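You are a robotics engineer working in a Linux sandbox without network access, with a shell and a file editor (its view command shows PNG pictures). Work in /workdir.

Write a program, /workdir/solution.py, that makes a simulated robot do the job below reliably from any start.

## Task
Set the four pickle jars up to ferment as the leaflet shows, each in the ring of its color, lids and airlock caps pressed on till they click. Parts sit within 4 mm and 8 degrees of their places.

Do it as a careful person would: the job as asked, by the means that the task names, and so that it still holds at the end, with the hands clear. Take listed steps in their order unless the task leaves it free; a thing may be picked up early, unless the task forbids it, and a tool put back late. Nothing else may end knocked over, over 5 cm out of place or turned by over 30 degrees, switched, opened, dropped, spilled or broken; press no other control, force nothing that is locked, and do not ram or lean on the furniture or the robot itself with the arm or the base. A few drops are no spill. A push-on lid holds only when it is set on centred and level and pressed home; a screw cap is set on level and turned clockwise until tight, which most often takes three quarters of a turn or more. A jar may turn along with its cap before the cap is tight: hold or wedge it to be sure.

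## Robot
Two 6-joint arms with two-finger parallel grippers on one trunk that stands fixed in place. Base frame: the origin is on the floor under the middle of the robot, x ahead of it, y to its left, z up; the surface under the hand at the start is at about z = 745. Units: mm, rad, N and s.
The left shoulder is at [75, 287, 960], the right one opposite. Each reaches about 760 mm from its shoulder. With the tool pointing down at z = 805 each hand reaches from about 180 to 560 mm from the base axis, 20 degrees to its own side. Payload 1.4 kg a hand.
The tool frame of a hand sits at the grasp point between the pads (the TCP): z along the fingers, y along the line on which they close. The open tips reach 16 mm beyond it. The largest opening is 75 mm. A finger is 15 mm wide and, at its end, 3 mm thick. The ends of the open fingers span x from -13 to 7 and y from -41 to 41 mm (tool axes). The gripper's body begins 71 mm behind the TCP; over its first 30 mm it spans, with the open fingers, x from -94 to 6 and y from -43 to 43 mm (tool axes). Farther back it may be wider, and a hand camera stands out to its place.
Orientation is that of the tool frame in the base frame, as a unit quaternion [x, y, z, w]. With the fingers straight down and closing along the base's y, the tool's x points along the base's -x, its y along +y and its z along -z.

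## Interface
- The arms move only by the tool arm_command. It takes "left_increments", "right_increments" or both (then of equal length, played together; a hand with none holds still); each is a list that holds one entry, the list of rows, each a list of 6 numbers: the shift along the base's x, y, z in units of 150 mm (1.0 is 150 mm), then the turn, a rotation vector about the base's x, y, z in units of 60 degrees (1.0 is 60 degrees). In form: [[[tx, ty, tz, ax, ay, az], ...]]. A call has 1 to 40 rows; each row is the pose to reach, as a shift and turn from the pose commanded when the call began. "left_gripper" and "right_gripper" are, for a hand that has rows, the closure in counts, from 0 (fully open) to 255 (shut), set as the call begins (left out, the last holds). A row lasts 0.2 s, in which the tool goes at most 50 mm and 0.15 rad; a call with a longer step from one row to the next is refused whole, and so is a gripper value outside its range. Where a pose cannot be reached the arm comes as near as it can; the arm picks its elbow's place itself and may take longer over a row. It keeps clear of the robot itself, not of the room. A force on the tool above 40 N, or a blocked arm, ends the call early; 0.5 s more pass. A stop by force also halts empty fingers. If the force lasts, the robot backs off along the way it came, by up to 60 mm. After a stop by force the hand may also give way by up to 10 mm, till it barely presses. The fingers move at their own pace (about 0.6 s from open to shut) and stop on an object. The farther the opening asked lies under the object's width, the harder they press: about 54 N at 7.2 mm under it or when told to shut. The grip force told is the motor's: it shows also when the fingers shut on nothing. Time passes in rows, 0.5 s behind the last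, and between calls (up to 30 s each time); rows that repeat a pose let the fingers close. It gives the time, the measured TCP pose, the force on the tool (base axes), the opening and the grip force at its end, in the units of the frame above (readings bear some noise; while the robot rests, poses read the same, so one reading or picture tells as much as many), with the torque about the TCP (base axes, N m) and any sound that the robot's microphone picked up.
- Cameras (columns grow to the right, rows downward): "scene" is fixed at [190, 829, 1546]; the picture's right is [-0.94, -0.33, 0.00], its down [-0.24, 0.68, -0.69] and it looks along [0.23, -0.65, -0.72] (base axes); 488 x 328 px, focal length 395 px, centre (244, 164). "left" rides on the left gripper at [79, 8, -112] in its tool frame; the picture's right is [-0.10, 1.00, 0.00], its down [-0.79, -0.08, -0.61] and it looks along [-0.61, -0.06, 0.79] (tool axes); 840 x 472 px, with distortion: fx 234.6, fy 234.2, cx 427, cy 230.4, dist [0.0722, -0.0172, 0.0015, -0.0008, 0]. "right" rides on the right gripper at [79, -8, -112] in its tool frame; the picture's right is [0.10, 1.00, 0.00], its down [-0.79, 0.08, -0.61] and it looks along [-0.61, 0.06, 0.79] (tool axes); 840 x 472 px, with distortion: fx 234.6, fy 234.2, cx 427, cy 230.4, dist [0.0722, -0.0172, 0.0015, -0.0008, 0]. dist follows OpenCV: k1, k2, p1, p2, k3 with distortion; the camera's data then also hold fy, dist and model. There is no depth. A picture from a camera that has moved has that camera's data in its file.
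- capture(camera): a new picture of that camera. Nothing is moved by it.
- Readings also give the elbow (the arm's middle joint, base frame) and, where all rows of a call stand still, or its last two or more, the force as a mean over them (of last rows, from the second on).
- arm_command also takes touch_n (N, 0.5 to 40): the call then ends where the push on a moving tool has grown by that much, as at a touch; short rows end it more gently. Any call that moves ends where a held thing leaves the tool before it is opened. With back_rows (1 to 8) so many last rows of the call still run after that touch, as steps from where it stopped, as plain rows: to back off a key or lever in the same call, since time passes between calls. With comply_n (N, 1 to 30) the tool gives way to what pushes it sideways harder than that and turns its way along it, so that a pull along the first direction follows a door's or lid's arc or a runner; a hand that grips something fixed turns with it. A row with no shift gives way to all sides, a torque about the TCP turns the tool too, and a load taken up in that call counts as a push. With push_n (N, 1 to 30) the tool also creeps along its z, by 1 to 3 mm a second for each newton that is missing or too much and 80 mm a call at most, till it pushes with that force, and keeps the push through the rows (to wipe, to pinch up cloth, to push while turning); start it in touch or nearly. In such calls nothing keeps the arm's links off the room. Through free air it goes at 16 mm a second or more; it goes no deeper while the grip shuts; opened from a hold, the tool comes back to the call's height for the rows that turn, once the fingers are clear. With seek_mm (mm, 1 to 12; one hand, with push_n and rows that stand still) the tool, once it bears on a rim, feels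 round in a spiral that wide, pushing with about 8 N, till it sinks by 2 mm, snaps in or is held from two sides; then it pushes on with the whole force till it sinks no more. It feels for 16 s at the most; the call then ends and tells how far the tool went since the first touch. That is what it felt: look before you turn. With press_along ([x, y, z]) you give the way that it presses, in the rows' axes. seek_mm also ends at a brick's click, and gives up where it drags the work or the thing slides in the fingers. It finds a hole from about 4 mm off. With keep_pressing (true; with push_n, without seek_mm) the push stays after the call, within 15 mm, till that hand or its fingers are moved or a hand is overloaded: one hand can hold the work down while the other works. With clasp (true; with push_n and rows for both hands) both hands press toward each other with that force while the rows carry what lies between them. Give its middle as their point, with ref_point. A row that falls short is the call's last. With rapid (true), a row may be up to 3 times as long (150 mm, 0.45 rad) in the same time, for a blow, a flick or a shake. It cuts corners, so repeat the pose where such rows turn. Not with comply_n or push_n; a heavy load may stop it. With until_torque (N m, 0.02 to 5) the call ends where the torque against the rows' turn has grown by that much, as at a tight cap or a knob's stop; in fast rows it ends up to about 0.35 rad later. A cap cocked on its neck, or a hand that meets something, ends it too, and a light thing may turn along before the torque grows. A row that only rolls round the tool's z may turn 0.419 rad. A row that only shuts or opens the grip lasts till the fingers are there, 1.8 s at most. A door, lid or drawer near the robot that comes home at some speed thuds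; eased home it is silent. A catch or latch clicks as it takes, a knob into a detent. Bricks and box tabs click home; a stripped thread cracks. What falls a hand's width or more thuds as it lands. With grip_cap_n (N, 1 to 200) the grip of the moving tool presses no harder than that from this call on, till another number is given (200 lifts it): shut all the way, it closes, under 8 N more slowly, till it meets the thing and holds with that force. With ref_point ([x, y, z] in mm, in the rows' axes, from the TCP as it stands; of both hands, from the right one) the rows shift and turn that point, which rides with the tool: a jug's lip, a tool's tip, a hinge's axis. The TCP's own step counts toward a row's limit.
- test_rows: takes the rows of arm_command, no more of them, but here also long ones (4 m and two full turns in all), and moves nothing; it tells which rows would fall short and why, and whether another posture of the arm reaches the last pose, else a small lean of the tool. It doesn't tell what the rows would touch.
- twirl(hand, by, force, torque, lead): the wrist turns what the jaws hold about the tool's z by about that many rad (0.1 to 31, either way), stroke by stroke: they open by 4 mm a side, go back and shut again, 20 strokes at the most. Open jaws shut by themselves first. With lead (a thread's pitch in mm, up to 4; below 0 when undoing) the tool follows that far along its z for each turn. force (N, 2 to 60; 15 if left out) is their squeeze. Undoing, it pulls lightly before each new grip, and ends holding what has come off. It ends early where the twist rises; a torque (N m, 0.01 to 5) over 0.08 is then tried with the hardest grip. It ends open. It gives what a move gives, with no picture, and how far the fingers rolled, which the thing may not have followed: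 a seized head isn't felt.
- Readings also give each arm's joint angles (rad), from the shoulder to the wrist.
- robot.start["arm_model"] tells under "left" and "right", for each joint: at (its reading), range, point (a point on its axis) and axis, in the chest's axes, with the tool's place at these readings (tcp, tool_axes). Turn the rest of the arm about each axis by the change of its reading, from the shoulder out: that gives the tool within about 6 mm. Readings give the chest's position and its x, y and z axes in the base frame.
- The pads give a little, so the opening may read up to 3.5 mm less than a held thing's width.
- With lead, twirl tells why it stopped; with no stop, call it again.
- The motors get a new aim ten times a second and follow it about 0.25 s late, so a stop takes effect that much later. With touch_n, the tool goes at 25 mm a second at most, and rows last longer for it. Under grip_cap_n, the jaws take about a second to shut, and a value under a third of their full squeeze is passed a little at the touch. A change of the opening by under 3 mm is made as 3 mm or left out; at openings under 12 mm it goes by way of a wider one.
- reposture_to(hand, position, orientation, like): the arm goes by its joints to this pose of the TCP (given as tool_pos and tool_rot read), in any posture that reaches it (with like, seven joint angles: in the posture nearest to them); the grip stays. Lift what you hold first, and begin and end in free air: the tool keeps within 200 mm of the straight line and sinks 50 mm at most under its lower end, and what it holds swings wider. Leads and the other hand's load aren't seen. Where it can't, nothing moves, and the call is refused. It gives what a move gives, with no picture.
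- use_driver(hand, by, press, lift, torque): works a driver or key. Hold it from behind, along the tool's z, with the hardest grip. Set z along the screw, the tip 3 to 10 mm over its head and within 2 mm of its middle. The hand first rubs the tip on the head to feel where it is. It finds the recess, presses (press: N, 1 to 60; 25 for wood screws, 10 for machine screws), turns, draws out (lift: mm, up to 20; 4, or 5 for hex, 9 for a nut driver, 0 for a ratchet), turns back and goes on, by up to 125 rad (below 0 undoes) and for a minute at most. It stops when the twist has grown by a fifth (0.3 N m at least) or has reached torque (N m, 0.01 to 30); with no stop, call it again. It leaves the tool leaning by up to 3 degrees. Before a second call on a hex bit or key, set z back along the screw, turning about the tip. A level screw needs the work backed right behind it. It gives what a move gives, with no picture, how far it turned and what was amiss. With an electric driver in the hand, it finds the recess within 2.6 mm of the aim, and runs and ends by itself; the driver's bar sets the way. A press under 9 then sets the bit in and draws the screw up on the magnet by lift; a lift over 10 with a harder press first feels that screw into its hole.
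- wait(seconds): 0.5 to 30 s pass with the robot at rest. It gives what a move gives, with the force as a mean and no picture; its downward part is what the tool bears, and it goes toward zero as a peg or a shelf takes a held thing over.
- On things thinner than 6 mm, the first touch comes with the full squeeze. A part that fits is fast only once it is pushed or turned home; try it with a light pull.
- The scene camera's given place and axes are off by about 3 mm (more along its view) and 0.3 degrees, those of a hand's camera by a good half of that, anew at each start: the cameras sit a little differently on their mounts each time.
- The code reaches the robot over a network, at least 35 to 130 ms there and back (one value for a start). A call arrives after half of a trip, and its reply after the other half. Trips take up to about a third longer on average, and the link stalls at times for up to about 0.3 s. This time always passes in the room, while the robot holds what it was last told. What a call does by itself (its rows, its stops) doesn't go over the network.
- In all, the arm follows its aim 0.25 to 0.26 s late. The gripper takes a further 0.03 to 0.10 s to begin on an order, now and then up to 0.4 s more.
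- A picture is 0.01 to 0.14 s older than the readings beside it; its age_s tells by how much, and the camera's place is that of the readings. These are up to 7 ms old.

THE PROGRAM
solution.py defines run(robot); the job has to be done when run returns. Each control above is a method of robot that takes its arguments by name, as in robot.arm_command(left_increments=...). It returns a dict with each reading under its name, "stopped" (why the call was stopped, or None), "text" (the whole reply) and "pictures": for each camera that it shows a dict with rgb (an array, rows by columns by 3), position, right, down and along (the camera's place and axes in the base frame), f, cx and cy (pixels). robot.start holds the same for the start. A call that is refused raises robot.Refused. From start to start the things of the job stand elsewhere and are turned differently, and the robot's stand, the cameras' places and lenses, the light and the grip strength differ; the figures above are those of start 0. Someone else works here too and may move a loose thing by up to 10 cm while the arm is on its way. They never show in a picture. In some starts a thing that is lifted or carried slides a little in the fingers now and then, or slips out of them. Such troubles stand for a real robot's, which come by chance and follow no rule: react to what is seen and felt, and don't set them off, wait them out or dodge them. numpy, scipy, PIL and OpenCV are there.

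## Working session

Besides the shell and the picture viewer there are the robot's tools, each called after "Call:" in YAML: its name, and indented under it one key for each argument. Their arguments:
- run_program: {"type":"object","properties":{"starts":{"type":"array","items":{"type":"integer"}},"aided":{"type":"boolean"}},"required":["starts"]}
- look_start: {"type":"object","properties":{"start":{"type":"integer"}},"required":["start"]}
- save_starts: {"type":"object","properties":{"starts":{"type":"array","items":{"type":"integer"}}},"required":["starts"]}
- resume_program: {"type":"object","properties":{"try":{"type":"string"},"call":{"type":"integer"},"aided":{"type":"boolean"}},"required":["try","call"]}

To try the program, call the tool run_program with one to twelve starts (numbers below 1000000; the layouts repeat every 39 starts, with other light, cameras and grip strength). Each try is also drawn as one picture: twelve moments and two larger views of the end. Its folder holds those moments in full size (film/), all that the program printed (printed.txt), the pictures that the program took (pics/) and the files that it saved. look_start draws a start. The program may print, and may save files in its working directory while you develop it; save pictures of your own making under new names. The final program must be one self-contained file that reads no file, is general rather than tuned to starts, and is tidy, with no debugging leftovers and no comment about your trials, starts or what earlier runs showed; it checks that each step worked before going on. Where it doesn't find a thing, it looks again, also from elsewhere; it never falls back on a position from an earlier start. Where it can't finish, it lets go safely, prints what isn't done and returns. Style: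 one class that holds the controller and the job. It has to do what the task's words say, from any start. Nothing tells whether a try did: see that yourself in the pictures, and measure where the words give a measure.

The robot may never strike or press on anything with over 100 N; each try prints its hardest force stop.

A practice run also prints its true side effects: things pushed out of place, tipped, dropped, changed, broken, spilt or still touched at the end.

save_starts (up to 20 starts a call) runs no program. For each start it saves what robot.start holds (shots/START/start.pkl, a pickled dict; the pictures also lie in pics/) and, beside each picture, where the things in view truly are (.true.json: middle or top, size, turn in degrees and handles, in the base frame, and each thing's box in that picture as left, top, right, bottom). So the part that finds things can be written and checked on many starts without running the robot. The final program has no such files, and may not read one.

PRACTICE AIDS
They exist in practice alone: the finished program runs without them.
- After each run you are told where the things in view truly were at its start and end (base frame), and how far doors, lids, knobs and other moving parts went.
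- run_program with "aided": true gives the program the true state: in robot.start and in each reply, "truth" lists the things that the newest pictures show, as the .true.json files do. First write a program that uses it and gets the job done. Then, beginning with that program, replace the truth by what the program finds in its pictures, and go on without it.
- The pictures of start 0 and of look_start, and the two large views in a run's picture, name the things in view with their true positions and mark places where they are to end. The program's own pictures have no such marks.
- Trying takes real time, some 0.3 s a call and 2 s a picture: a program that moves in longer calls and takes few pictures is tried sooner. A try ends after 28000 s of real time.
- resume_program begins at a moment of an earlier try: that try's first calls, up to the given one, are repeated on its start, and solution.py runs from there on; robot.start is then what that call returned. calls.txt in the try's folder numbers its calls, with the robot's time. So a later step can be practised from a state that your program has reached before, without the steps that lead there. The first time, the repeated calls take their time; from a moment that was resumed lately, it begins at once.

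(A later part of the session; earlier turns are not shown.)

```bash
cd /workdir && cat src/60_plan.py src/70_control.py
```

```text
# ---------------------------------------------------------------------------------- planning
# A grip is the tool's pose in the frame of the part that it holds, with the width held. A hold is
# a height on the part's axis, how far along the fingers the axis passes, the width and a cost.

HOLDS = {
    "jar": [(62, -2, 60, 0), (72, -2, 60, 0.3), (50, 4, 60, 0.6), (30, 6, 60, 1.2)],
    "weight": [(19, 10, 16, 0), (22, 11, 16, 0.2), (4, 12, 44, 2)],
    "lid": [(20.5, 10, 25, 0), (22, 11, 25, 0.3), (7, 11, 60, 2)],
    "airlock": [(40, 5, 30, 0), (40, 10, 30, 0.2), (51, 9, 30, 0.6), (28, 9, 30, 0.8), (8, 10, 9, 1.5)],
    "cap": [(7, 11, 36, 0), (8.5, 11, 36, 0.3), (4.5, 11, 36, 0.8)],
}
LEANS = np.radians(np.r_[-165:-29:15, -20, -8, 5:62:8, 70, 80, 90:181:15])
NO_LOAD = np.zeros((0, 3))
REST = np.array([0.0, -0.05, 1.45, 1.1, np.pi / 2, 0.0])
WIDEST = 75.0


@functools.cache
def grips(kind):
    """All the grips on a kind of part that touch it with the pads alone."""
    result, part = [], thing_at(kind, np.zeros(3))
    for (height, depth, width, cost), lean in itertools.product(HOLDS[kind], LEANS):
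        r = tool_down(0, lean)
        p = UP * height - r[:, 2] * depth
        if distance(p + hand_points("left", width + 4) @ r.T, part).min() > 0.7:
            result.append(Record(p=p, r=r, width=width, wide=min(width + 14, WIDEST), loose=width + 10,
                                 cost=cost + 1.5 * abs(lean - 0.25)))
    return result


def gripping(part, grip, near):
    """The tool's pose for a grip on a part, turned about the part's axis as near as can be to a pose."""
    fit = grip.r @ near.r.T @ part.r
    r = part.r @ turn(2, np.arctan2(fit[0, 1] - fit[1, 0], fit[0, 0] + fit[1, 1]))
    return Record(p=part.p + r @ grip.p, r=r @ grip.r, way=near.way)


def load_of(part, grip):
    """A held part's rim points in the tool frame."""
    return (rim_points(part.kind) - grip.p) @ grip.r


def clearance(arm, q, opening, obstacles, load=NO_LOAD, limit=25.0):
    """How far an arm at each set of motor angles stays from the obstacles, up to the limit."""
    points, radii = arm_points(arm, q, opening, load)
    gap = np.full(len(q), limit)
    for chosen in (radii < 10, radii >= 10):
        flat, reach = points[:, chosen].reshape(-1, 3), limit + radii[chosen].max()
        low, high = flat.min(0) - reach, flat.max(0) + reach
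        for thing in obstacles:
            if norm(np.clip(thing.p, low, high) - thing.p) < thing.shape.extent:
                gap = np.minimum(gap, (distance(flat, thing, reach).reshape(len(q), -1) - radii[chosen]).min(1))
    return gap


def posture_cost(q):
    return 6 * np.maximum(0.3 - joint_room(q), 0) + 0.25 * (q[..., 4] - np.pi / 2)**2 + 0.25 * q[..., 5]**2


def stance(arm, part, grip, opening, grounds, obstacles, least=1.0):
    """The best way round to have this grip on a part, or None.

    It holds the tool's pose, the way out from there (up, but in the plane of the fingers) and a cost.
    """
    p, r = part.p + part.r @ SPINS @ grip.p, part.r @ SPINS @ grip.r
    way = unit(UP - r[..., 1] * r[:, 2, 1:2])
    chosen = np.flatnonzero((r[:, 2, 2] < 0.1) & (joint_room(inverse(arm.hand, p, r)) > -0.02))
    if not len(chosen):
        return None
    line = p[chosen] + np.array([0, 20, 72])[:, None, None] * way[chosen]
    q = motor_angles(arm.hand, arm.error, line, np.stack([r[chosen]] * 3))
    keep = joint_room(q).min(0) > 0.06
    if keep.any():
        keep[keep] = clearance(arm, q[0, keep], opening, grounds, limit=2.0) > least - 0.3
    if not keep.any():
        return None
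    chosen, q = chosen[keep], q[:, keep]
    gap = clearance(arm, q.reshape(-1, 6), opening, obstacles, limit=14.0).reshape(3, -1).min(0)
    cost = posture_cost(q[0]) + 5 * (1 - gap / 14)**3 + 4 * r[chosen, 2, 1]**2
    k = np.argmin(np.where(gap > least, cost, np.inf))
    return Record(arm=arm, part=part, grip=grip, p=p[chosen[k]], r=r[chosen[k]], way=way[chosen[k]],
                  cost=cost[k], gap=gap[k]) if gap[k] > least else None


def meeting(give, take, obstacles):
    """The tool poses at which one hand, with its grip, passes a part to the other, or None."""
    spins, giver, taker = SPINS[::3], give.arm, take.arm
    gap = np.full(len(spins), 12.0)
    for held, coming in ((give.grip.width, take.grip.wide), (give.grip.wide, take.grip.width)):
        skin = (take.grip.p + hand_points(taker.hand, coming) @ take.grip.r.T) @ spins.transpose(0, 2, 1)
        hand = obstacle(hand_blocks(giver.hand, held), give.grip.p, give.grip.r)
        gap = np.minimum(gap, distance(skin.reshape(-1, 3), hand, 12.0).reshape(len(spins), -1).min(1))
    if gap.max() < 6:
        return None
    random = np.random.default_rng(0)
    spins = spins[random.choice(np.flatnonzero(gap >= max(6, gap.max() - 2)), 6000)]
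    r, p = Rotation.random(6000, random).as_matrix(), random.uniform([260, -60, 970], [420, 60, 1060], (6000, 3))
    sides = [(giver, p + r @ give.grip.p, r @ give.grip.r), (taker, p + r @ spins @ take.grip.p, r @ spins @ take.grip.r)]
    q = np.array([[inverse(arm.hand, at - back * axes[..., 2], axes) for back in (0, 70)] for arm, at, axes in sides])
    cost = np.where(joint_room(q).min((0, 1)) > 0.2, posture_cost(q).sum((0, 1)), np.inf)
    cost += (sides[0][2][:, 2, 2] + sides[1][2][:, 2, 2]) + 2 * np.abs(sides[0][2][:, 2, 1])
    for k in np.argsort(cost)[:min(40, np.isfinite(cost).sum())]:
        links_apart = clearance(taker, q[1, :, k], take.grip.wide, arm_obstacles(giver, q[0, 0, k], 0)[1:]).min() > 24
        if links_apart and all(clearance(arm, angles, WIDEST, obstacles).min() > 24
                               for arm, angles in zip((giver, taker), q[:, :, k])):
            return [Record(p=at[k], r=axes[k], way=-axes[k, :, 2], gap=gap.max()) for _, at, axes in sides]
    return None


def placing(arm, goal, grip, grounds, obstacles, least=1.0):
    """The stance for setting a part in its place; a weight may be let go a little above it."""
    found = []
    for drop in (0, 7, 14) if goal.kind == "weight" else (0,):
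        place = stance(arm, thing_at(goal.kind, goal.p + drop * UP), grip, grip.loose, grounds, obstacles, least)
        if place:
            place.goal, place.drop, place.cost = goal, drop, place.cost + grip.cost + drop / 5
            found.append(place)
    return min(found, key=lambda place: place.cost, default=None)


def resample(hand, path, step):
    """Points along a path of motor angles, about a step (mm) apart, and the way covered at each."""
    share = np.linspace(0, 1, 12, endpoint=False)[:, None]
    q = np.vstack([a + share * (b - a) for a, b in zip(path, path[1:])] + [path[-1]])
    way = np.r_[0, np.cumsum(strides(hand, q) + 1e-6)]
    even = np.linspace(0, way[-1], 2 + int(way[-1] / step))
    return np.array([np.interp(even, way, column) for column in q.T]).T, even


def strides(hand, q):
    """The length of each step of the tool, a turn counting as much as it does toward a row's limit."""
    p, r = forward(hand, q)
    return np.maximum(norm(np.diff(p, axis=0)), 333 * norm(rotvec(r[1:] @ r[:-1].transpose(0, 2, 1))))


def route(arm, start, goal, opening, obstacles, load):
    """The shortest of some paths of motor angles that stays clear of the obstacles, or None."""
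    def raised(q, by):
        return np.clip(q + by * np.array([0, -1, 0, 1, 0, 0]), Q_MIN + 0.05, Q_MAX - 0.05)

    rises, random = (0, 0.07, 0.15, 0.25, 0.4, 0.6), np.random.default_rng(0)
    paths = [[start, raised(start, a), raised(goal, b), goal] for a in rises for b in rises]
    paths += [[start, raised(start, a), REST + random.normal(0, 0.3, 6) * [1.5, 1, 1, 1, 1, 1], raised(goal, b), goal]
              for a, b in random.choice(rises, (60, 2))]
    tracks = [(path, *resample(arm.hand, path, 14)) for path in paths if joint_room(np.array(path[2])) > 0]
    ends = clearance(arm, np.array([start, goal]), opening, obstacles, load) - 1
    best, least = None, -12.0
    for path, q, way in sorted(tracks, key=lambda track: track[2][-1]):
        needed = np.minimum(np.minimum(ends[0] + 0.3 * way, ends[1] + 0.3 * (way[-1] - way)), 24)
        spare = (clearance(arm, q, opening, obstacles, load) - needed).min()
        if spare >= 0:
            return path
        if spare > least:
            best, least = path, spare
    return best


def angles_at(arm, pose, heights):
    """The motor angles with the tool backed off from a pose along its way out."""
    p = pose.p + np.multiply.outer(heights, pose.way)
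    return motor_angles(arm.hand, arm.error, p, np.broadcast_to(pose.r, p.shape + (3,)))


def viewpoints(arm, target, ranges):
    """Motor angles at which the hand's camera sees the target clear of its fingers, and its places."""
    grid = np.array(list(itertools.product(np.radians(np.arange(-130, 131, 13)), np.radians([12, 30, 48, 66]),
                                           np.radians([-35, 0, 35]), ranges)))
    heading, pitch, aside, away = grid.T
    r = tool_down(heading, pitch)
    sight = r @ turn(1, -0.3) @ turn(0, aside)[..., 2:]
    eye = target - away[:, None] * sight[..., 0]
    q = motor_angles(arm.hand, arm.error, eye - r @ CAMERA, r)
    keep = joint_room(q) > 0.1
    return q[keep], eye[keep]


# ------------------------------------------------------------------------ controller and job

FRICTION = np.array([0.009, 0.011, 0.015, 0.016, 0.015, 0.013])
FRICTION_BY_LOAD = np.array([0, 0.002, 0, 0, 0, 0])
STIFFNESS = np.array([80.0, 80.0, 80.0, 10.0, 10.0, 10.0])
RUN_UP = np.array([0.01, 0.012, 0.012, 0.02, 0.025, 0.025])
BASES = {"weight": 0, "lid": 0, "airlock": 2, "cap": 3}
SEATS = {"jar": 15, "weight": 66, "lid": 88, "airlock": 8, "cap": 51}
GAPS = {"jar": 28, "weight": 40, "lid": 18, "airlock": 25, "cap": 17}
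PUSHES = {"jar": [8], "weight": [4], "lid": [12, 20, 27, 33, 39, 45], "airlock": [12, 19, 26],
          "cap": [11, 18, 24, 30, 37, 44]}
TOLERANCE = np.array([3.5, 0.12])
CLICKING = ("lid", "cap")
KIT = [("lid", "white black", 4), ("cap", "red", 4), ("weight", "mint", 4),
       *(("jar", colour, 1) for colour in RING_PLACES), ("airlock", "grey white", 4)]
# Poses of the left tool for looking over the table: x, y, z, and heading, pitch and bank in degrees.
LOOKOUTS = np.array([(480, 120, 940, -85, 20, 0), (510, 250, 960, -80, -10, 25), (510, 520, 980, -75, -5, 20),
                     (430, 520, 940, -50, 40, 0), (220, 550, 950, 5, 30, 5), (220, 310, 1000, 5, 20, -5),
                     (420, 270, 940, -10, 45, 0), (220, 110, 950, 15, 30, 0), (510, 80, 980, 80, -10, -30),
                     (490, 260, 950, 100, 5, -5), (470, 430, 940, 95, 15, 0)])
WEIGHTS = {"jar": 2.0, "weight": 0.4, "lid": 0.15, "airlock": 0.1, "cap": 0.05}
BODY = obstacle([box((-80, 165), (-450, 450), (830, 892)), drum(30, 890, 1700)]
                + [drum(62, 890, 1000, at=arm_base(hand)[:2]) for hand in SIDE])
TABLE_TOP = obstacle([box((150, 1100), (-900, 900), (TABLE - 100, TABLE))])


class Setback(Exception):
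    """A step did not work out."""


class Fermenter:
    """Drives the two arms, keeps track of the kit and puts it together."""

    def __init__(self, robot):
        self.robot = robot
        self.reading = robot.start
        self.sounds = []
        self.arms = [Record(hand=hand, error=ERROR_MEAN, balance=np.ones(3), trim=np.zeros(6), adrift=False,
                            part=None, grip=None) for hand in SIDE]
        for arm in self.arms:
            arm.aim = self.angles(arm)
        self.things, self.grounds, self.fixtures = [], [TABLE_TOP], [BODY]
        self.caddy, self.boards, self.area, self.stacks = None, [], None, {colour: [] for colour in RING_PLACES}
        self.random, self.setbacks = np.random.default_rng(0), 0

    # ---- readings

    def other(self, arm):
        return self.arms[arm is self.arms[0]]

    def angles(self, arm):
        """The motor readings, made finer with the tool's reading."""
        q = np.delete(self.reading[arm.hand + "_joint angles"], 2)
        miss = self.reading[arm.hand + "_tool_pos"] - forward(arm.hand, q)[0]
        slope = jacobian(arm.hand, q)[:3]
        return q + slope.T @ np.linalg.solve(slope @ slope.T + 2500 * np.eye(3), miss)

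    def opening(self, arm):
        return self.reading[arm.hand + "_grip_width"]

    def tool(self, arm):
        q = self.angles(arm)
        return true_pose(arm.hand, arm.error, q, arm.aim - q)

    def obstacles(self, arm):
        """All that an arm has to keep off, except for the table and the boards."""
        other = self.other(arm)
        return ([thing for thing in self.things if thing is not arm.part] + self.fixtures
                + arm_obstacles(other, self.angles(other), self.opening(other)))

    def holder(self):
        return next((arm for arm in self.arms if arm.part), None)

    def capture(self, arm):
        picture = self.robot.capture(camera=arm.hand)["pictures"][arm.hand]
        axes = np.array([picture["right"], picture["down"], picture["along"]]).T
        q = self.angles(arm)
        view = Record(hand=arm.hand, q=q, lag=arm.aim - q, rgb=picture["rgb"], dist=np.array(picture["dist"]),
                      told=(np.array(picture["position"]), Rotation.from_matrix(axes).as_matrix()),
                      focal=np.array([picture["f"], picture["fy"]]), centre=np.array([picture["cx"], picture["cy"]]),
                      size=np.array(picture["rgb"].shape[1::-1]), smooth=smoothed(picture["rgb"], arm.balance),
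                      arms=[(each, self.angles(each), self.opening(each)) for each in self.arms])
        view.position, view.rotation = camera_pose(view, arm.error)
        mask_hands(view)
        return view

    # ---- moving

    def send(self, arm, aims, opening=None, **options):
        """Runs an arm's command through these motor angles."""
        rows = [arm.aim]
        for aim in aims:
            count = 1
            while strides(arm.hand, np.linspace(rows[-1], aim, count + 1)).max() > 48:
                count += 1
            rows += list(np.linspace(rows[-1], aim, count + 1)[1:])
        if opening is not None:
            options[arm.hand + "_gripper"] = round(255 * (1 - np.clip(opening / WIDEST, 0, 1)))
        for first in range(1, len(rows), 40):
            p, r = forward(arm.hand, np.array(rows[first - 1:first + 40]))
            options[arm.hand + "_increments"] = [
                np.hstack([(p[1:] - p[0]) / 150, rotvec(r[1:] @ r[0].T) / (np.pi / 3)]).tolist()]
            self.reading = self.robot.arm_command(**options)
            arm.aim = rows[first:first + 40][-1]
            self.sounds.append(self.reading.get("heard") or "")
            trouble = self.reading["stopped"] or next((key for key in self.reading if "out of reach" in key), None)
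            if trouble:
                arm.aim, arm.adrift = self.angles(arm), True
            trouble = self.follow_loads() or trouble
            if trouble:
                raise Setback(trouble)

    def follow_loads(self):
        """Moves held parts along with their hands, and tells if one has left the fingers."""
        for arm in self.arms:
            part = arm.part
            if part and self.opening(arm) < 3:
                arm.part, self.things = None, [thing for thing in self.things if thing is not part]
                return f"the {part.kind} has slipped out of the {arm.hand} hand"
            if part:
                p, r = self.tool(arm)
                part.r = r @ arm.grip.r.T
                part.p = p - part.r @ arm.grip.p
        return None

    def note_grip(self, arm, part, grip):
        """Records how a hand holds a part, from where both are now."""
        p, r = self.tool(arm)
        arm.part, arm.grip = part, Record(**{**vars(grip), "p": part.r.T @ (p - part.p), "r": part.r.T @ r})

    def regain(self, arm):
        """Gives the arm a known command again after a call that was cut short."""
        q = self.angles(arm)
        p, r = forward(arm.hand, q)
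        self.reading = self.robot.reposture_to(hand=arm.hand, position=p.tolist(), like=np.insert(q, 2, 0).tolist(),
                                               orientation=Rotation.from_matrix(r).as_quat().tolist())
        arm.aim, arm.adrift = q, False

    def friction(self, arm, q):
        return FRICTION + FRICTION_BY_LOAD * np.abs(gravity_torque(arm.hand, q))

    def give(self, arm, q, force):
        """How far the command has to lead the joints for the tool to exert this force."""
        return jacobian(arm.hand, q)[:3].T @ force / 1000 / STIFFNESS

    def bearing(self, arm, q):
        return self.give(arm, q, UP * WEIGHTS[arm.part.kind]) if arm.part else 0.0

    def drive(self, arm, path, stride=40, opening=None):
        """Follows a path of motor angles, easing in and out, with the command ahead of the friction."""
        q, way = resample(arm.hand, path, 2)
        time = np.linspace(0, 1, 4 + int(1.25 * way[-1] / stride))
        q = q[np.rint((0.5 * time + 0.5 * time**2 * (3 - 2 * time)) * (len(q) - 1)).astype(int)]
        lead = self.friction(arm, q[1:]) * np.tanh(np.diff(q, axis=0) / 0.002)
        self.send(arm, q[1:] + lead + self.bearing(arm, q[-1]), opening)

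    def travel(self, arm, goal, opening=None):
        """Goes through free air to these motor angles; the other arm makes way if it has to."""
        load, other = load_of(arm.part, arm.grip) if arm.part else NO_LOAD, self.other(arm)
        width = max(opening or 0, self.opening(arm))
        if not joint_room(goal) > 0:
            raise Setback("out of reach")
        if not other.part and goal is not REST and clearance(
                arm, goal[None], width, arm_obstacles(other, self.angles(other), WIDEST), load)[0] < 22:
            self.travel(other, REST)
        path = route(arm, self.angles(arm), goal, width, self.obstacles(arm) + self.grounds, load)
        if path is None and not other.part and goal is not REST:
            self.travel(other, REST)
            path = route(arm, self.angles(arm), goal, width, self.obstacles(arm) + self.grounds, load)
        if path is None:
            raise Setback(f"the {arm.hand} arm has no free way")
        self.drive(arm, path, 30 if arm.part else 42, opening)

    def glide(self, arm, pose, top, stop):
        """Comes down toward a tool pose from top to stop (mm) along its way in.

        Every joint takes the same run-up each time, so that its friction repeats and the arm's
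        trim can make up for it.
        """
        change = np.subtract(*angles_at(arm, pose, [0, top]))
        sense = np.where(np.abs(change) > 0.008, np.sign(change), [1, -1, 1, 1, 1, 1])
        left = np.linspace(1, 0, 5 + int((top - stop) / 7))**1.4
        q = angles_at(arm, pose, stop + (top - stop) * left)
        if not np.isfinite(q).all():
            raise Setback("out of reach")
        run_up = sense * np.maximum(RUN_UP - np.abs(change), 0) * np.clip(3 * left - 2, 0, 1)[:, None]
        friction, steady = self.friction(arm, q[-1]), self.bearing(arm, q[-1])
        here = self.angles(arm)
        rise = resample(arm.hand, [here, q[0] - run_up[0]], 14)[0]
        rise = rise[1:] + friction * np.tanh((rise[-1] - here) / 0.004) + steady
        self.send(arm, [*rise, rise[-1], *(q - run_up + sense * friction + steady + arm.trim)])
        return q[-1] - motor_angles(arm.hand, arm.error, *self.tool(arm))

    def rise(self, arm, height, way=UP):
        """Goes straight up, or as far up as the arm reaches."""
        p, r = self.tool(arm)
        q = angles_at(arm, Record(p=p, r=r, way=way), np.linspace(0, height, 9)[1:])
        self.drive(arm, [self.angles(arm), self.angles(arm), *q[joint_room(q) > 0.03]], 14)

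    def let_go(self, arm, opening, way=UP):
        arm.part = None
        self.send(arm, [self.angles(arm)] * 2, opening)
        if self.opening(arm) < opening - 4:
            self.send(arm, [arm.aim], opening)
        self.rise(arm, 60, way)
```

```bash
cd /workdir && cat src/75_look.py src/80_job.py src/85_act.py src/99_run.py
```

```text
    # ---- looking

    def look_round(self):
        """Pictures of the table by the free hands, from above all that may stand there."""
        lift = max([0] + [part.p[2] + part.shape.height - 860 for stack in self.stacks.values() for part in stack])
        fixtures, views = self.fixtures, []
        self.fixtures = fixtures + [obstacle([box((150, 900), (-900, 900), (700, 880 + lift))])]
        try:
            for arm in sorted(self.arms, key=lambda arm: -self.tool(arm)[0][2]):
                self.travel(arm, REST, None if arm.part else WIDEST)
            for arm in (arm for arm in self.arms if not arm.part):
                lookouts = LOOKOUTS + min(self.setbacks, 2) * self.random.normal(0, [8, 12, 0, 4, 0, 0], LOOKOUTS.shape)
                for lookout in lookouts * [1, SIDE[arm.hand], 1, SIDE[arm.hand], 1, SIDE[arm.hand]]:
                    q = inverse(arm.hand, lookout[:3] + lift * UP, tool_down(*np.radians(lookout[3:])))
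                    if joint_room(q) > 0.04 and clearance(arm, q[None], WIDEST, self.obstacles(arm))[0] > 10:
                        self.travel(arm, q)
                        views.append(self.capture(arm))
                self.travel(arm, REST)
        finally:
            self.fixtures = fixtures
        return views

    def learn_room(self, views):
        """Calibrates arms and cameras, and finds the table with the caddy, the boards and the leaflet."""
        calibration = calibrate(views)
        if len(calibration.points) < 60 or calibration.miss > 0.6:
            raise Setback("the pictures do not fit together")
        for arm in self.arms:
            own = [view for view in views if view.hand == arm.hand]
            arm.error, arm.balance = calibration.errors[arm.hand], arm.balance * white_balance(own)
        for view in views:
            view.smooth = smoothed(view.rgb, self.arms[view.hand == "right"].balance)
            mask_hands(view)
        caddy, wood = find_caddy(views), tint_maps(views, TABLE)["table"]
        if not caddy:
            raise Setback("the caddy is not to be seen")
        top = find_table(wood)
        self.caddy, self.boards = caddy, find_boards(views, top)
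        anchor([caddy] + self.boards, views, None, calibration)
        leaflet, covered = find_leaflet(wood, top & (ground_heights([caddy] + self.boards) == TABLE))
        self.things, self.area = [caddy], top & ~covered
        self.find_missing(views)
        anchor(self.things + self.boards, views, self.heights(), calibration)
        self.grounds = [TABLE_TOP] + [obstacle([PLANK], board.p, board.r) for board in self.boards]
        self.fixtures = [BODY, leaflet] + [obstacle(SOCKETS, board.p, board.r)
                                           for board in self.boards if board.kind == "rack"]

    def heights(self):
        return ground_heights(self.boards + [thing for thing in self.things if thing.seated])

    def find_missing(self, views):
        wanted = [(kind, tint, count - sum(thing.kind == kind and thing.tint == tint for thing in self.things))
                  for kind, tint, count in KIT]
        self.things += find_parts([each for each in wanted if each[2] > 0], views, self.area, self.heights(),
                                  self.things + self.boards)

    def review(self, views):
        """Brings the caddy, the stacks and the loose parts up to date with new pictures."""
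        old, share = Record(**vars(self.caddy)), refit(self.caddy, views, self.things, (1.5, 0.5, 0.01))
        found = find_caddy(views)
        if found and support(all_marks(found, views, 1, []))[0] > share + 0.08:
            move_to(self.caddy, found)
        for colour, stack in self.stacks.items():
            for part in stack:
                part.p[:2] = (self.caddy.p + self.caddy.r @ old.r.T @ (part.p - old.p))[:2]
            while stack and not self.sits_well(stack[-1], colour, nearest_views(views, middle(stack[-1]), 9)):
                stack.pop().seated = False
        if self.holder():
            return
        for part in [thing for thing in self.things if not thing.seated]:
            near, old = nearest_views(views, middle(part), 9), Record(**vars(part))
            rate(settle(part, near, self.things, [(1.5, 1, 0.04)]), near, self.things)
            if part.score < 0.8 * old.score or apart(part, old)[0] > 3:
                self.things = [thing for thing in self.things if thing is not part]
        self.find_missing(views)
        for kind in ("jar", "weight"):
            for goal, part in itertools.product(self.goals(kind), self.loose(kind)):
                if self.suits(part, goal) and (apart(part, goal) < TOLERANCE).all():
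                    self.seat(part, goal)

    def sits_well(self, part, colour, views):
        """Whether the views show the top part of a stack in its place; what has clicked stays."""
        goal = self.goal(part.kind, colour)
        share = refit(part, views, self.things, (1.5, 1.5, 0.03))
        if share > 0.42 and (apart(part, goal) < TOLERANCE).all():
            part.p, part.r = np.r_[middle(part)[:2], goal.p[2]], np.eye(3)
        elif part.kind in CLICKING:
            move_to(part, goal)
        else:
            return False
        return True

    def watch(self, arm, place):
        """Has the other hand's camera look at a part's place from the side."""
        observer, target = self.other(arm), place.goal.p + UP * (GAPS[place.goal.kind] - 12)
        q, eyes = viewpoints(observer, target, (200, 240, 290, 350))
        sight, beside = eyes - target, unit((place.p + place.r @ CAMERA - target)[:2])
        cost = (3 * (unit(sight[:, :2]) @ beside)**2 + norm(sight) / 120 + 4 * (unit(sight)[:, 2] - 0.4)**2
                + posture_cost(q) / 2 + 0.4 * (np.abs(q - self.angles(observer)).max(1) > 0.05))
        still = [thing for thing in self.things if thing is not arm.part]
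        obstacles = still + self.fixtures + self.grounds + [
            each for angles in angles_at(arm, place, [0, 35, 70]) for each in arm_obstacles(arm, angles, WIDEST)]
        solids = np.concatenate([placed(loft_solids(hand_lofts(arm.hand, arm.grip.width), 2), place.p + UP * 20, place.r)]
                                + [placed(thing.shape.solids, thing.p, thing.r) for thing in still
                                   if norm((thing.p - target)[:2]) > 30 and thing.kind != "caddy"])
        best, points = None, target + rim_points(place.goal.kind) * [1, 1, 0.5]
        for k in np.argsort(cost)[:300]:
            if best is not None and cost[k] > cost[best]:
                break
            if clearance(observer, q[k:k + 1], WIDEST, obstacles, limit=30.0)[0] > 29:
                cost[k] += 4 * blocked(eyes[k], points, solids).mean()
                best = k if best is None or cost[k] < cost[best] else best
        if best is not None and np.abs(q[best] - self.angles(observer)).max() > 0.05:
            self.travel(observer, q[best], WIDEST)

    def sight_part(self, arm, part):
        """Looks at a part that a hand is about to take, and at the things round it."""
        giver, old = self.holder(), Record(**vars(part))
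        views = [self.capture(each) for each in (arm, giver) if each]
        spread = (2, 2, 0.05) if giver else (2, 0.4, 0.015)
        share = refit(part, views, self.things, spread)
        adjust([part], [spread_of(part, *spread)], views, self.things, None if giver else [old])
        if giver:
            self.note_grip(giver, part, giver.grip)
        elif share < 0.43 or apart(part, old)[0] > 3.5 or is_gone(part, views[0], self.things):
            move_to(part, old)
            self.doubt(part)
        for thing in self.things:
            if not (giver or thing.seated or thing is part) and norm(thing.p - part.p) < 200 and is_gone(
                    thing, views[0], self.things):
                self.doubt(thing)
        return apart(part, old)

    def doubt(self, thing):
        """Calls for a new look round, unless one has already found the thing unmoved."""
        thing.doubts += 1
        if thing.doubts < 2:
            raise Setback(f"the {thing.kind} does not show where it was")

    def sight_load(self, arm, goal):
        """Measures the held part and what it is to sit on with both cameras, and renews the goal."""
        part, base, views = arm.part, goal.base, [self.capture(each) for each in self.arms]
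        level = thing_at(base.kind, base.p)
        spreads = (2, 2, 0.05), (1.5, 0.5, 0.008)
        shares = [refit(thing, views, self.things, spread) for thing, spread in zip((part, base), spreads)]
        if shares[1] < 0.4 or norm(base.p - level.p) > 6:
            base.p = level.p
            self.doubt(base)
        adjust([part, base], [spread_of(thing, *spread) for thing, spread in zip((part, base), spreads)],
               views, self.things, [part, level])
        seat = self.goal(part.kind, goal.colour)
        if base.kind in PARTS:
            base.p, base.r = np.r_[seat.p[:2], base.p[2]], np.eye(3)
        move_to(goal, seat)
        self.note_grip(arm, part, arm.grip)
        if shares[0] < 0.4:
            self.doubt(part)

    # ---- planning

    def loose(self, kind):
        return [thing for thing in self.things if thing.kind == kind and not thing.seated]

    def goals(self, kind):
        """The open places for a kind of part, those farthest from the arm that fetches them first."""
        goals = [self.goal(kind, colour) for colour, stack in self.stacks.items() if len(stack) == PARTS.index(kind)]
        side = "left" if sum(part.p[1] - self.caddy.p[1] for part in self.loose(kind)) > 0 else "right"
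        return sorted(goals, key=lambda goal: -norm(goal.p - arm_base(side)))

    def goal(self, kind, colour):
        """A part as it is to sit on a stack, and the thing that it sits on."""
        base = self.caddy if kind == "jar" else self.stacks[colour][BASES[kind]]
        at = RING_PLACES[colour] if kind == "jar" else (0, 0)
        return thing_at(kind, base.p + base.r @ [*at, SEATS[kind]], colour=colour, base=base)

    def suits(self, part, goal):
        return part.kind == goal.kind and (part.kind != "jar" or part.tint == goal.colour)

    def picking(self, arm, part, grip, brush):
        """The stance for taking a part; with brush, the hand may touch other loose parts."""
        near = [thing for thing in self.things if thing is not part and (thing.seated or not brush)]
        return stance(arm, part, grip, grip.wide, self.grounds, near + self.fixtures)

    def plan(self, goal, brush):
        """How to get a part to a goal: the pick (None for a held part), the hand-over if any, and the place."""
        holder = self.holder()
        parts = [part for part in ([holder.part] if holder else self.loose(goal.kind)) if self.suits(part, goal)]
        still = [thing for thing in self.things if not (holder and thing is holder.part)] + self.fixtures
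        if not parts:
            return None
        place = holder and placing(holder, goal, holder.grip, self.grounds, still, -1.0)
        if place:
            return Record(pick=None, meeting=None, place=place)
        places = self.ranked(placing(arm, goal, grip, self.grounds, still)
                             for arm in self.arms if arm is not holder for grip in grips(goal.kind))
        best = None
        for place in [] if holder else places:
            if best and place.cost + 0.3 > best.cost:
                break
            for pick in self.ranked(self.picking(place.arm, part, place.grip, brush) for part in parts)[:1]:
                if not best or pick.cost + place.cost < best.cost:
                    best = Record(pick=pick, meeting=None, place=place, cost=pick.cost + place.cost)
        if best:
            return best
        picks = [Record(arm=holder, grip=holder.grip, cost=0)] if holder else self.ranked(
            self.picking(arm, part, grip, brush) for arm in self.arms for part in parts for grip in grips(goal.kind))
        pairs = [(pick, place) for pick in picks[:30] for place in places if pick.arm is not place.arm]
        for pick, place in sorted(pairs, key=lambda pair: pair[0].cost + pair[0].grip.cost / 4 + pair[1].cost)[:400]:
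            poses = meeting(pick, place, still + self.grounds)
            if poses:
                return Record(pick=None if holder else pick, meeting=poses, place=place)
        return None

    def ranked(self, stances):
        """The stances that there are, the cheapest first; after setbacks, chance varies the choice."""
        stances = [each for each in stances if each]
        for each in stances:
            each.cost += self.random.uniform(0, 0.6 * self.setbacks)
        return sorted(stances, key=lambda each: each.cost)

    # ---- handling

    def fetch(self, arm, part, grip, pose):
        """Takes a part from where it lies, or from the other hand unless it has shifted in there."""
        giver = self.holder()
        ahead = (rim_points(part.kind) @ part.r.T + part.p - pose.p - 16 * pose.r[:, 2]) @ pose.way
        clear = np.clip(ahead.max() + 10, 30 if giver else 0, 50)
        self.travel(arm, angles_at(arm, pose, clear + 22), grip.wide)
        arm.trim = np.zeros(6)
        for _ in range(3):
            arm.trim = arm.trim + self.glide(arm, pose, clear + 22, clear)
            change = self.sight_part(arm, part)
            pose = gripping(part, grip, pose)
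            if giver and (change > [5, 0.14]).any():
                self.rise(arm, 40, pose.way)
                return
            if change[0] < 1.5 and not giver:
                break
        self.glide(arm, pose, clear + 22, 0)
        self.send(arm, [arm.aim], 0)
        if abs(self.opening(arm) - grip.width + 1) > 3.5:
            self.let_go(arm, grip.wide, pose.way)
            raise Setback(f"the fingers have missed the {part.kind}")
        self.note_grip(arm, part, grip)
        part.doubts = 0
        if giver:
            self.let_go(giver, giver.grip.wide, -self.tool(giver)[1][:, 2])
        else:
            self.rise(arm, 55, pose.way)

    def hand_over(self, giver, grip, poses):
        taker = self.other(giver)
        self.travel(giver, angles_at(giver, poses[0], 0))
        self.fetch(taker, giver.part, grip, gripping(giver.part, grip, poses[1]))

    def deliver(self, arm, place):
        """Lines the held part up over its place and sets it in, unless it has shifted in the hand."""
        part, goal, gap, pose = arm.part, place.goal, GAPS[arm.part.kind] - place.drop, place
        self.watch(arm, place)
        self.travel(arm, angles_at(arm, place, gap + 22))
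        self.watch(arm, place)
        arm.trim = np.zeros(6)
        for attempt in range(9):
            arm.trim = arm.trim + (0.7 if attempt else 1) * self.glide(arm, pose, gap + 22, gap)
            self.sight_load(arm, goal)
            pose = gripping(thing_at(part.kind, goal.p + place.drop * UP), arm.grip, pose)
            if norm(pose.p - place.p) > 6 or norm(rotvec(pose.r @ place.r.T)) > 0.12:
                return
            if norm((part.p - goal.p)[:2]) < 1 + 0.25 * attempt and part.r[2, 2] > 0.999:
                self.glide(arm, pose, gap + 22, 0)
                if self.press(arm, goal, place.drop):
                    self.seat(part, goal)
                    self.let_go(arm, arm.grip.loose)
                    if not self.sits_well(part, goal.colour, [self.capture(each) for each in self.arms]):
                        raise Setback(f"the {part.kind} does not show in its place")
                    self.setbacks = 0
                    return
                self.rise(arm, gap + 10)
        raise Setback(f"the {part.kind} does not go into its place")

    def press(self, arm, goal, drop):
        """Pushes the held part down, harder and harder; tells whether it is home."""
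        rest, q, kind = arm.aim, self.angles(arm), goal.kind
        self.sounds = self.sounds[-1:]
        for force in [] if drop else PUSHES[kind]:
            if "snap" in "".join(self.sounds) or (force > 15 and arm.part.p[2] > goal.p[2] + 7):
                break
            self.send(arm, np.linspace(arm.aim, rest + self.give(arm, q, -force * UP), 3)[[1, 2, 2]])
        low = arm.part.p[2] < goal.p[2] + drop + 4
        if arm.aim is not rest:
            self.send(arm, np.linspace(arm.aim, rest, 4)[1:])
        return "snap" in "".join(self.sounds) if kind in CLICKING else low

    def seat(self, part, goal):
        move_to(part, goal)
        part.seated, part.doubts = True, 0
        self.stacks[goal.colour].append(part)

    def put_down(self, arm):
        """Sets the held part down on a free piece of the table."""
        part, still = arm.part, self.obstacles(arm)
        spots = GRID[ndimage.binary_erosion(self.area & (self.heights() == TABLE), iterations=14)][::7]
        spots = spots[np.min([distance(np.insert(spots, 2, TABLE + 20, 1), thing) for thing in still], 0) > 60]
        for tilt in (0, np.pi / 2, -np.pi / 2, np.pi):
            for spot in spots[np.argsort(norm(spots - arm_base(arm.hand)[:2] - [330, 0]))[:150:10]]:
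                r = turn(2, np.arctan2(*(spot - arm_base(arm.hand)[:2])[::-1])) @ turn(1, tilt)
                lying = thing_at(part.kind, [*spot, TABLE - (rim_points(part.kind) @ r[2]).min()], r)
                pose = stance(arm, lying, arm.grip, arm.grip.loose, self.grounds, still, 0.0)
                if pose:
                    self.travel(arm, angles_at(arm, pose, 30))
                    self.glide(arm, pose, 30, -1)
                    self.let_go(arm, arm.grip.loose, pose.way)
                    return
        raise Setback(f"there is no room to put the {part.kind} down")

    # ---- the job

    def step(self, kind):
        """Takes one part of a kind a stage further: into a hand, into the other hand or into its place."""
        holder = self.holder()
        plans = (self.plan(goal, brush) for brush in (False, True) for goal in self.goals(kind))
        plan = next((plan for plan in plans if plan), None)
        if holder and (not plan or self.setbacks % 3 == 2):
            self.put_down(holder)
            raise Setback(f"the {kind} has to be taken anew")
        if not plan:
            raise Setback(f"no {kind} is to be seen within reach")
        if plan.pick:
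            self.fetch(plan.pick.arm, plan.pick.part, plan.pick.grip, plan.pick)
        elif plan.meeting:
            self.hand_over(holder, plan.place.grip, plan.meeting)
        else:
            self.deliver(holder, plan.place)

    def withdraw(self):
        """Gets the hands clear of whatever they were doing."""
        for arm in self.arms:
            if arm.adrift:
                self.regain(arm)
        if all(arm.part for arm in self.arms):
            self.let_go(self.arms[0], self.arms[0].grip.wide, -self.tool(self.arms[0])[1][:, 2])
        for arm in self.arms:
            if self.tool(arm)[0][2] < 950 and self.caddy:
                self.rise(arm, 70)

    def survey(self):
        self.withdraw()
        views = self.look_round()
        self.review(views) if self.caddy else self.learn_room(views)

    def run(self):
        informed = False
        for _ in range(160):
            try:
                if not informed:
                    self.survey()
                    informed = True
                done = min(map(len, self.stacks.values()))
                if done == len(PARTS):
                    break
                self.step(PARTS[done])
            except (Setback, self.robot.Refused) as trouble:
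                print("Setback:", trouble)
                informed, self.setbacks = False, self.setbacks + 1
                if self.setbacks > 7:
                    break
        self.finish()

    def finish(self):
        """Lets go of what is still held, moves both hands clear and says what is not done."""
        for action in [self.withdraw] + [functools.partial(self.park, arm) for arm in self.arms]:
            try:
                action()
            except (Setback, self.robot.Refused) as trouble:
                print("Setback:", trouble)
        for colour, stack in self.stacks.items():
            if len(stack) < len(PARTS):
                print(f"Not done in the {colour} ring:", ", ".join(PARTS[len(stack):]))

    def park(self, arm):
        if arm.part:
            self.put_down(arm)
        self.travel(arm, REST)



def run(robot):
    Fermenter(robot).run()
```

```bash
cd /workdir && tail -n 45 runs/020_start25/log.txt | cut -c1-420; echo ------; tail -n 60 runs/020_start18/log.txt | cut -c1-420; tail -n 30 runs/020_start25/calls.txt | cut -c1-250
```

```text
    load 191 [ 0.  -0.1 -0.2] 0.6deg goal [-0.4  0.2  0. ] off [-0.1  0.7 36.7] tilt 0.3 [68, 60]
    down miss [ 0.  -0.1  4.3]
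      push z+2.4 F [ 3.2 -1.9 11.5] xy [-1.7  0.4] tilt 0.3
      push z+3.0 F [ 4.4 -2.2  6.3] xy [-1.4  0.5] tilt 0.3
    pressed True
    sits 198 True [61] [-0.5  1.1  1.1] 1.6deg
198 FETCH weight left [292.5 363.9 768.4] tilt 0 lean 13 w16 gap 14.0 t=385 cpu=70
    sight 201 [ 0.7  0.1 -0. ] 0.4deg [73]
    down miss [-1.6 -0.4  0.7]
    width 14.5
204 DELIVER weight purple left lean 13 drop 0 gap 3.6
    load 209 [-0.3  0.5  1.8] 1.1deg goal [-0.4  0.5  0.1] off [-0.2 -0.2 39.9] tilt 0.9 [70, 53]
    down miss [-0.7  0.4  2.5]
      push z+1.8 F [ 3.4 -0.9 11.3] xy [-1.2  0.2] tilt 0.4
      push z+2.2 F [1.1 0.6 5.3] xy [-0.9  0.2] tilt 0.3
    pressed True
    sits 216 True [57] [-0.7  0.3  2.5] 0.9deg
216 FETCH lid left [401.8 -93.3 765. ] tilt 15 lean 13 w25 gap 7.1 t=420 cpu=73
    sight 220 [-0.   0.3  0. ] 0.1deg [66]
    down miss [ 0.2  1.6 -1.5]
    width 23.9
223 DELIVER lid green left lean 13 drop 0 gap 6.0
!! Setback: right hand out of reach, approached as far as the arm can
224 SURVEY 
!! Setback: it found no way there; nothing moved
224 SURVEY 
!! Setback: it found no way there; nothing moved
224 SURVEY 
!! Setback: it found no way there; nothing moved
224 SURVEY 
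!! Setback: it found no way there; nothing moved
224 SURVEY 
!! Setback: it found no way there; nothing moved
224 SURVEY 
!! Setback: it found no way there; nothing moved
224 SURVEY 
!! Setback: it found no way there; nothing moved
!! Setback: it found no way there; nothing moved
224 PUT DOWN
    down miss [-3.3  2.2 -0.1]
!! Not done in the green ring: lid, airlock, cap
!! Not done in the orange ring: lid, airlock, cap
!! Not done in the purple ring: lid, airlock, cap
!! Not done in the yellow ring: lid, airlock, cap
!! END [2, 2, 2, 2] calls 230 t 464 cpu 74
------
227 DELIVER lid green left lean 21 drop 0 gap 6.9
!! Setback: the right arm has no free way
227 SURVEY 
    sits 253 True [57] [-0.7 -1.5  2.8] 1.0deg
    sits 253 True [67] [-0.   2.   2.3] 1.1deg
    sits 253 True [56] [ 1.  -1.7  2.7] 1.1deg
    sits 253 False [64] [-2.3 -1.4  2.8] 1.3deg
    sits 253 True [59] [-1.7 -1.5  1.9] 1.4deg
WORLD 253 n 20 caddy [462.6 124.2 743.8] [2, 2, 2, 1] l(409,303,1086;15|76/83) l(470,-187,767;0|72/79) l(587,-94,767;0|71/79) l(560,-186,767;0|70/79) c(348,-160,761;0|96/83) c(330,-80,761;0|97/79) c(405,-125,761;0|90/81) c(443,-337,756;16|88/70) w(417,67,841;1|76/62) a(628,-344,775;0|77/63) a(517,-329,775;0|72/58) a(353,-351,775;0|70/57) a(392,-234,785;0|68/55)
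253 PUT DOWN
    down miss [ 0.2  1.4 -0.1]
!! Setback: the weight has to be taken anew
257 SURVEY 
    sits 306 False [54] [-0.7 -0.4  3.4] 1.2deg
    sits 306 True [48] [-1.2  0.5  0.8] 0.4deg
    sits 306 True [62] [-0.4  1.2  3.1] 1.0deg
    sits 306 True [57] [ 0.8 -0.2  3.1] 0.2deg
    sits 306 True [53] [-1.2 -0.7  0.9] 0.8deg
WORLD 306 n 19 caddy [461.9 124.  744.5] [1, 2, 2, 2] l(469,-186,768;1|74/70) l(587,-94,768;0|72/70) c(404,-125,761;0|89/72) a(352,-351,775;0|68/54) a(392,-234,785;1|69/51) l(559,-186,768;1|75/66) l(614,223,759;1|64/63) c(347,-160,761;1|95/71) c(330,-80,761;2|96/67) c(443,-337,756;17|92/61) a(627,-344,775;2|75/59) a(516,-329,776;0|70/55)
!! Setback: no weight is to be seen within reach
306 SURVEY 
    sits 354 True [47] [-0.7  0.6 -0.2] 0.7deg
    sits 354 True [58] [0.1 1.3 2.8] 0.9deg
    sits 354 True [53] [ 1.5 -0.1  2.4] 1.3deg
    sits 354 True [60] [-0.5  0.6  1.9] 0.7deg
WORLD 354 n 19 caddy [461.5 123.6 744.6] [1, 2, 2, 2] l(470,-186,767;0|76/72) l(587,-94,768;1|71/73) c(404,-125,761;0|91/78) a(352,-351,775;0|73/56) a(392,-234,785;1|67/51) l(560,-186,768;1|71/71) l(615,224,758;1|63/63) c(347,-160,761;1|96/74) c(330,-80,761;0|97/74) c(443,-337,756;16|90/65) a(627,-343,775;1|74/60) a(516,-328,775;0|69/60)
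!! Setback: no weight is to be seen within reach
354 SURVEY 
    sits 402 True [49] [ 0.  -0.3  0.3] 1.0deg
    sits 402 True [62] [0.6 0.8 2.6] 0.9deg
    sits 402 True [54] [ 1.5 -0.3  2. ] 1.1deg
    sits 402 True [62] [-0.2  0.4  1.8] 0.6deg
WORLD 402 n 19 caddy [461.3 123.6 744.5] [1, 2, 2, 2] l(470,-186,768;1|72/70) l(587,-94,768;1|73/69) c(404,-125,761;0|87/78) a(352,-352,775;1|70/53) a(392,-234,784;1|67/49) l(559,-186,768;0|72/70) l(615,223,757;2|60/67) c(347,-160,761;0|92/74) c(330,-80,761;1|97/67) c(443,-338,756;17|87/62) a(627,-344,776;1|74/56) a(516,-329,775;2|68/55)
!! Setback: no weight is to be seen within reach
402 SURVEY 
    sits 450 True [52] [-0.7 -0.6  0.5] 0.3deg
    sits 450 True [63] [-0.3  1.   3. ] 0.6deg
    sits 450 True [55] [ 1.  -0.1  2.6] 1.2deg
    sits 450 True [61] [-0.4  0.5  2.5] 0.5deg
WORLD 450 n 20 caddy [461.7 123.8 744.7] [1, 2, 2, 2] l(470,-186,768;0|74/71) l(587,-94,768;1|70/71) c(405,-125,761;1|90/74) a(352,-351,775;1|71/54) a(392,-234,785;1|66/52) l(560,-186,768;1|68/68) l(615,223,758;1|64/64) c(348,-160,761;1|98/74) c(330,-80,761;0|97/73) c(442,-337,757;18|85/58) a(627,-344,776;1|74/57) a(516,-328,775;1|65/53) w(530,142,782;22|32/43)
!! Setback: no weight is to be seen within reach
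450 SURVEY 
    sits 492 True [51] [ 0.1 -0.7  0.6] 0.5deg
    sits 492 True [63] [-0.1  1.1  2.4] 1.3deg
    sits 492 True [56] [1.4 0.1 2.2] 0.7deg
    sits 492 True [62] [-0.2  1.   1.9] 0.7deg
WORLD 492 n 19 caddy [461.5 123.6 744.1] [1, 2, 2, 2] l(470,-186,767;0|74/71) l(587,-94,768;1|71/73) c(404,-125,760;1|90/77) a(353,-351,775;1|64/53) a(392,-233,785;2|67/51) l(561,-186,768;2|73/71) l(615,223,757;1|49/69) c(348,-160,760;0|93/77) c(330,-80,761;0|94/76) c(443,-337,756;18|89/62) a(628,-344,776;1|75/60) a(517,-328,775;2|67/54)
!! Setback: no weight is to be seen within reach
492 SURVEY 
    sits 538 True [51] [-0.8 -0.2  0.8] 0.4deg
    sits 538 True [60] [-0.3  0.8  2.7] 0.6deg
    sits 538 True [60] [1.1 0.1 2.6] 0.6deg
    sits 538 True [62] [-0.   0.4  2.1] 0.9deg
WORLD 538 n 19 caddy [462.  123.5 744.1] [1, 2, 2, 2] l(470,-187,768;0|77/73) l(587,-94,768;0|74/70) c(405,-125,761;1|95/75) a(353,-352,775;1|68/57) a(392,-233,785;2|67/49) l(560,-186,768;1|72/72) l(615,223,757;1|54/68) c(348,-160,761;1|94/71) c(330,-80,761;1|95/71) c(442,-337,756;19|92/64) a(628,-344,776;1|76/60) a(517,-328,775;1|67/58)
!! Setback: no weight is to be seen within reach
!! Not done in the green ring: weight, lid, airlock, cap
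!! Not done in the orange ring: lid, airlock, cap
!! Not done in the purple ring: lid, airlock, cap
!! Not done in the yellow ring: lid, airlock, cap
!! END [1, 2, 2, 2] calls 540 t 990 cpu 121
201 394.1 s capture
202 397.3 s arm_command
203 398.3 s arm_command
204 400.5 s arm_command
205 403.1 s arm_command
206 407.8 s arm_command
207 410.9 s arm_command
208 410.9 s capture
209 411.1 s capture
210 415.0 s arm_command
211 416.1 s arm_command
212 417.3 s arm_command
213 418.3 s arm_command
214 420.4 s arm_command
215 420.5 s capture
216 420.6 s capture
217 424.5 s arm_command
218 428.5 s arm_command
219 431.5 s arm_command
220 431.5 s capture
221 435.2 s arm_command
222 436.2 s arm_command
223 438.1 s arm_command
224 446.0 s arm_command
225 452.1 s arm_command
226 454.9 s arm_command
227 455.8 s arm_command
228 458.0 s arm_command
229 461.3 s arm_command
230 464.3 s arm_command
```

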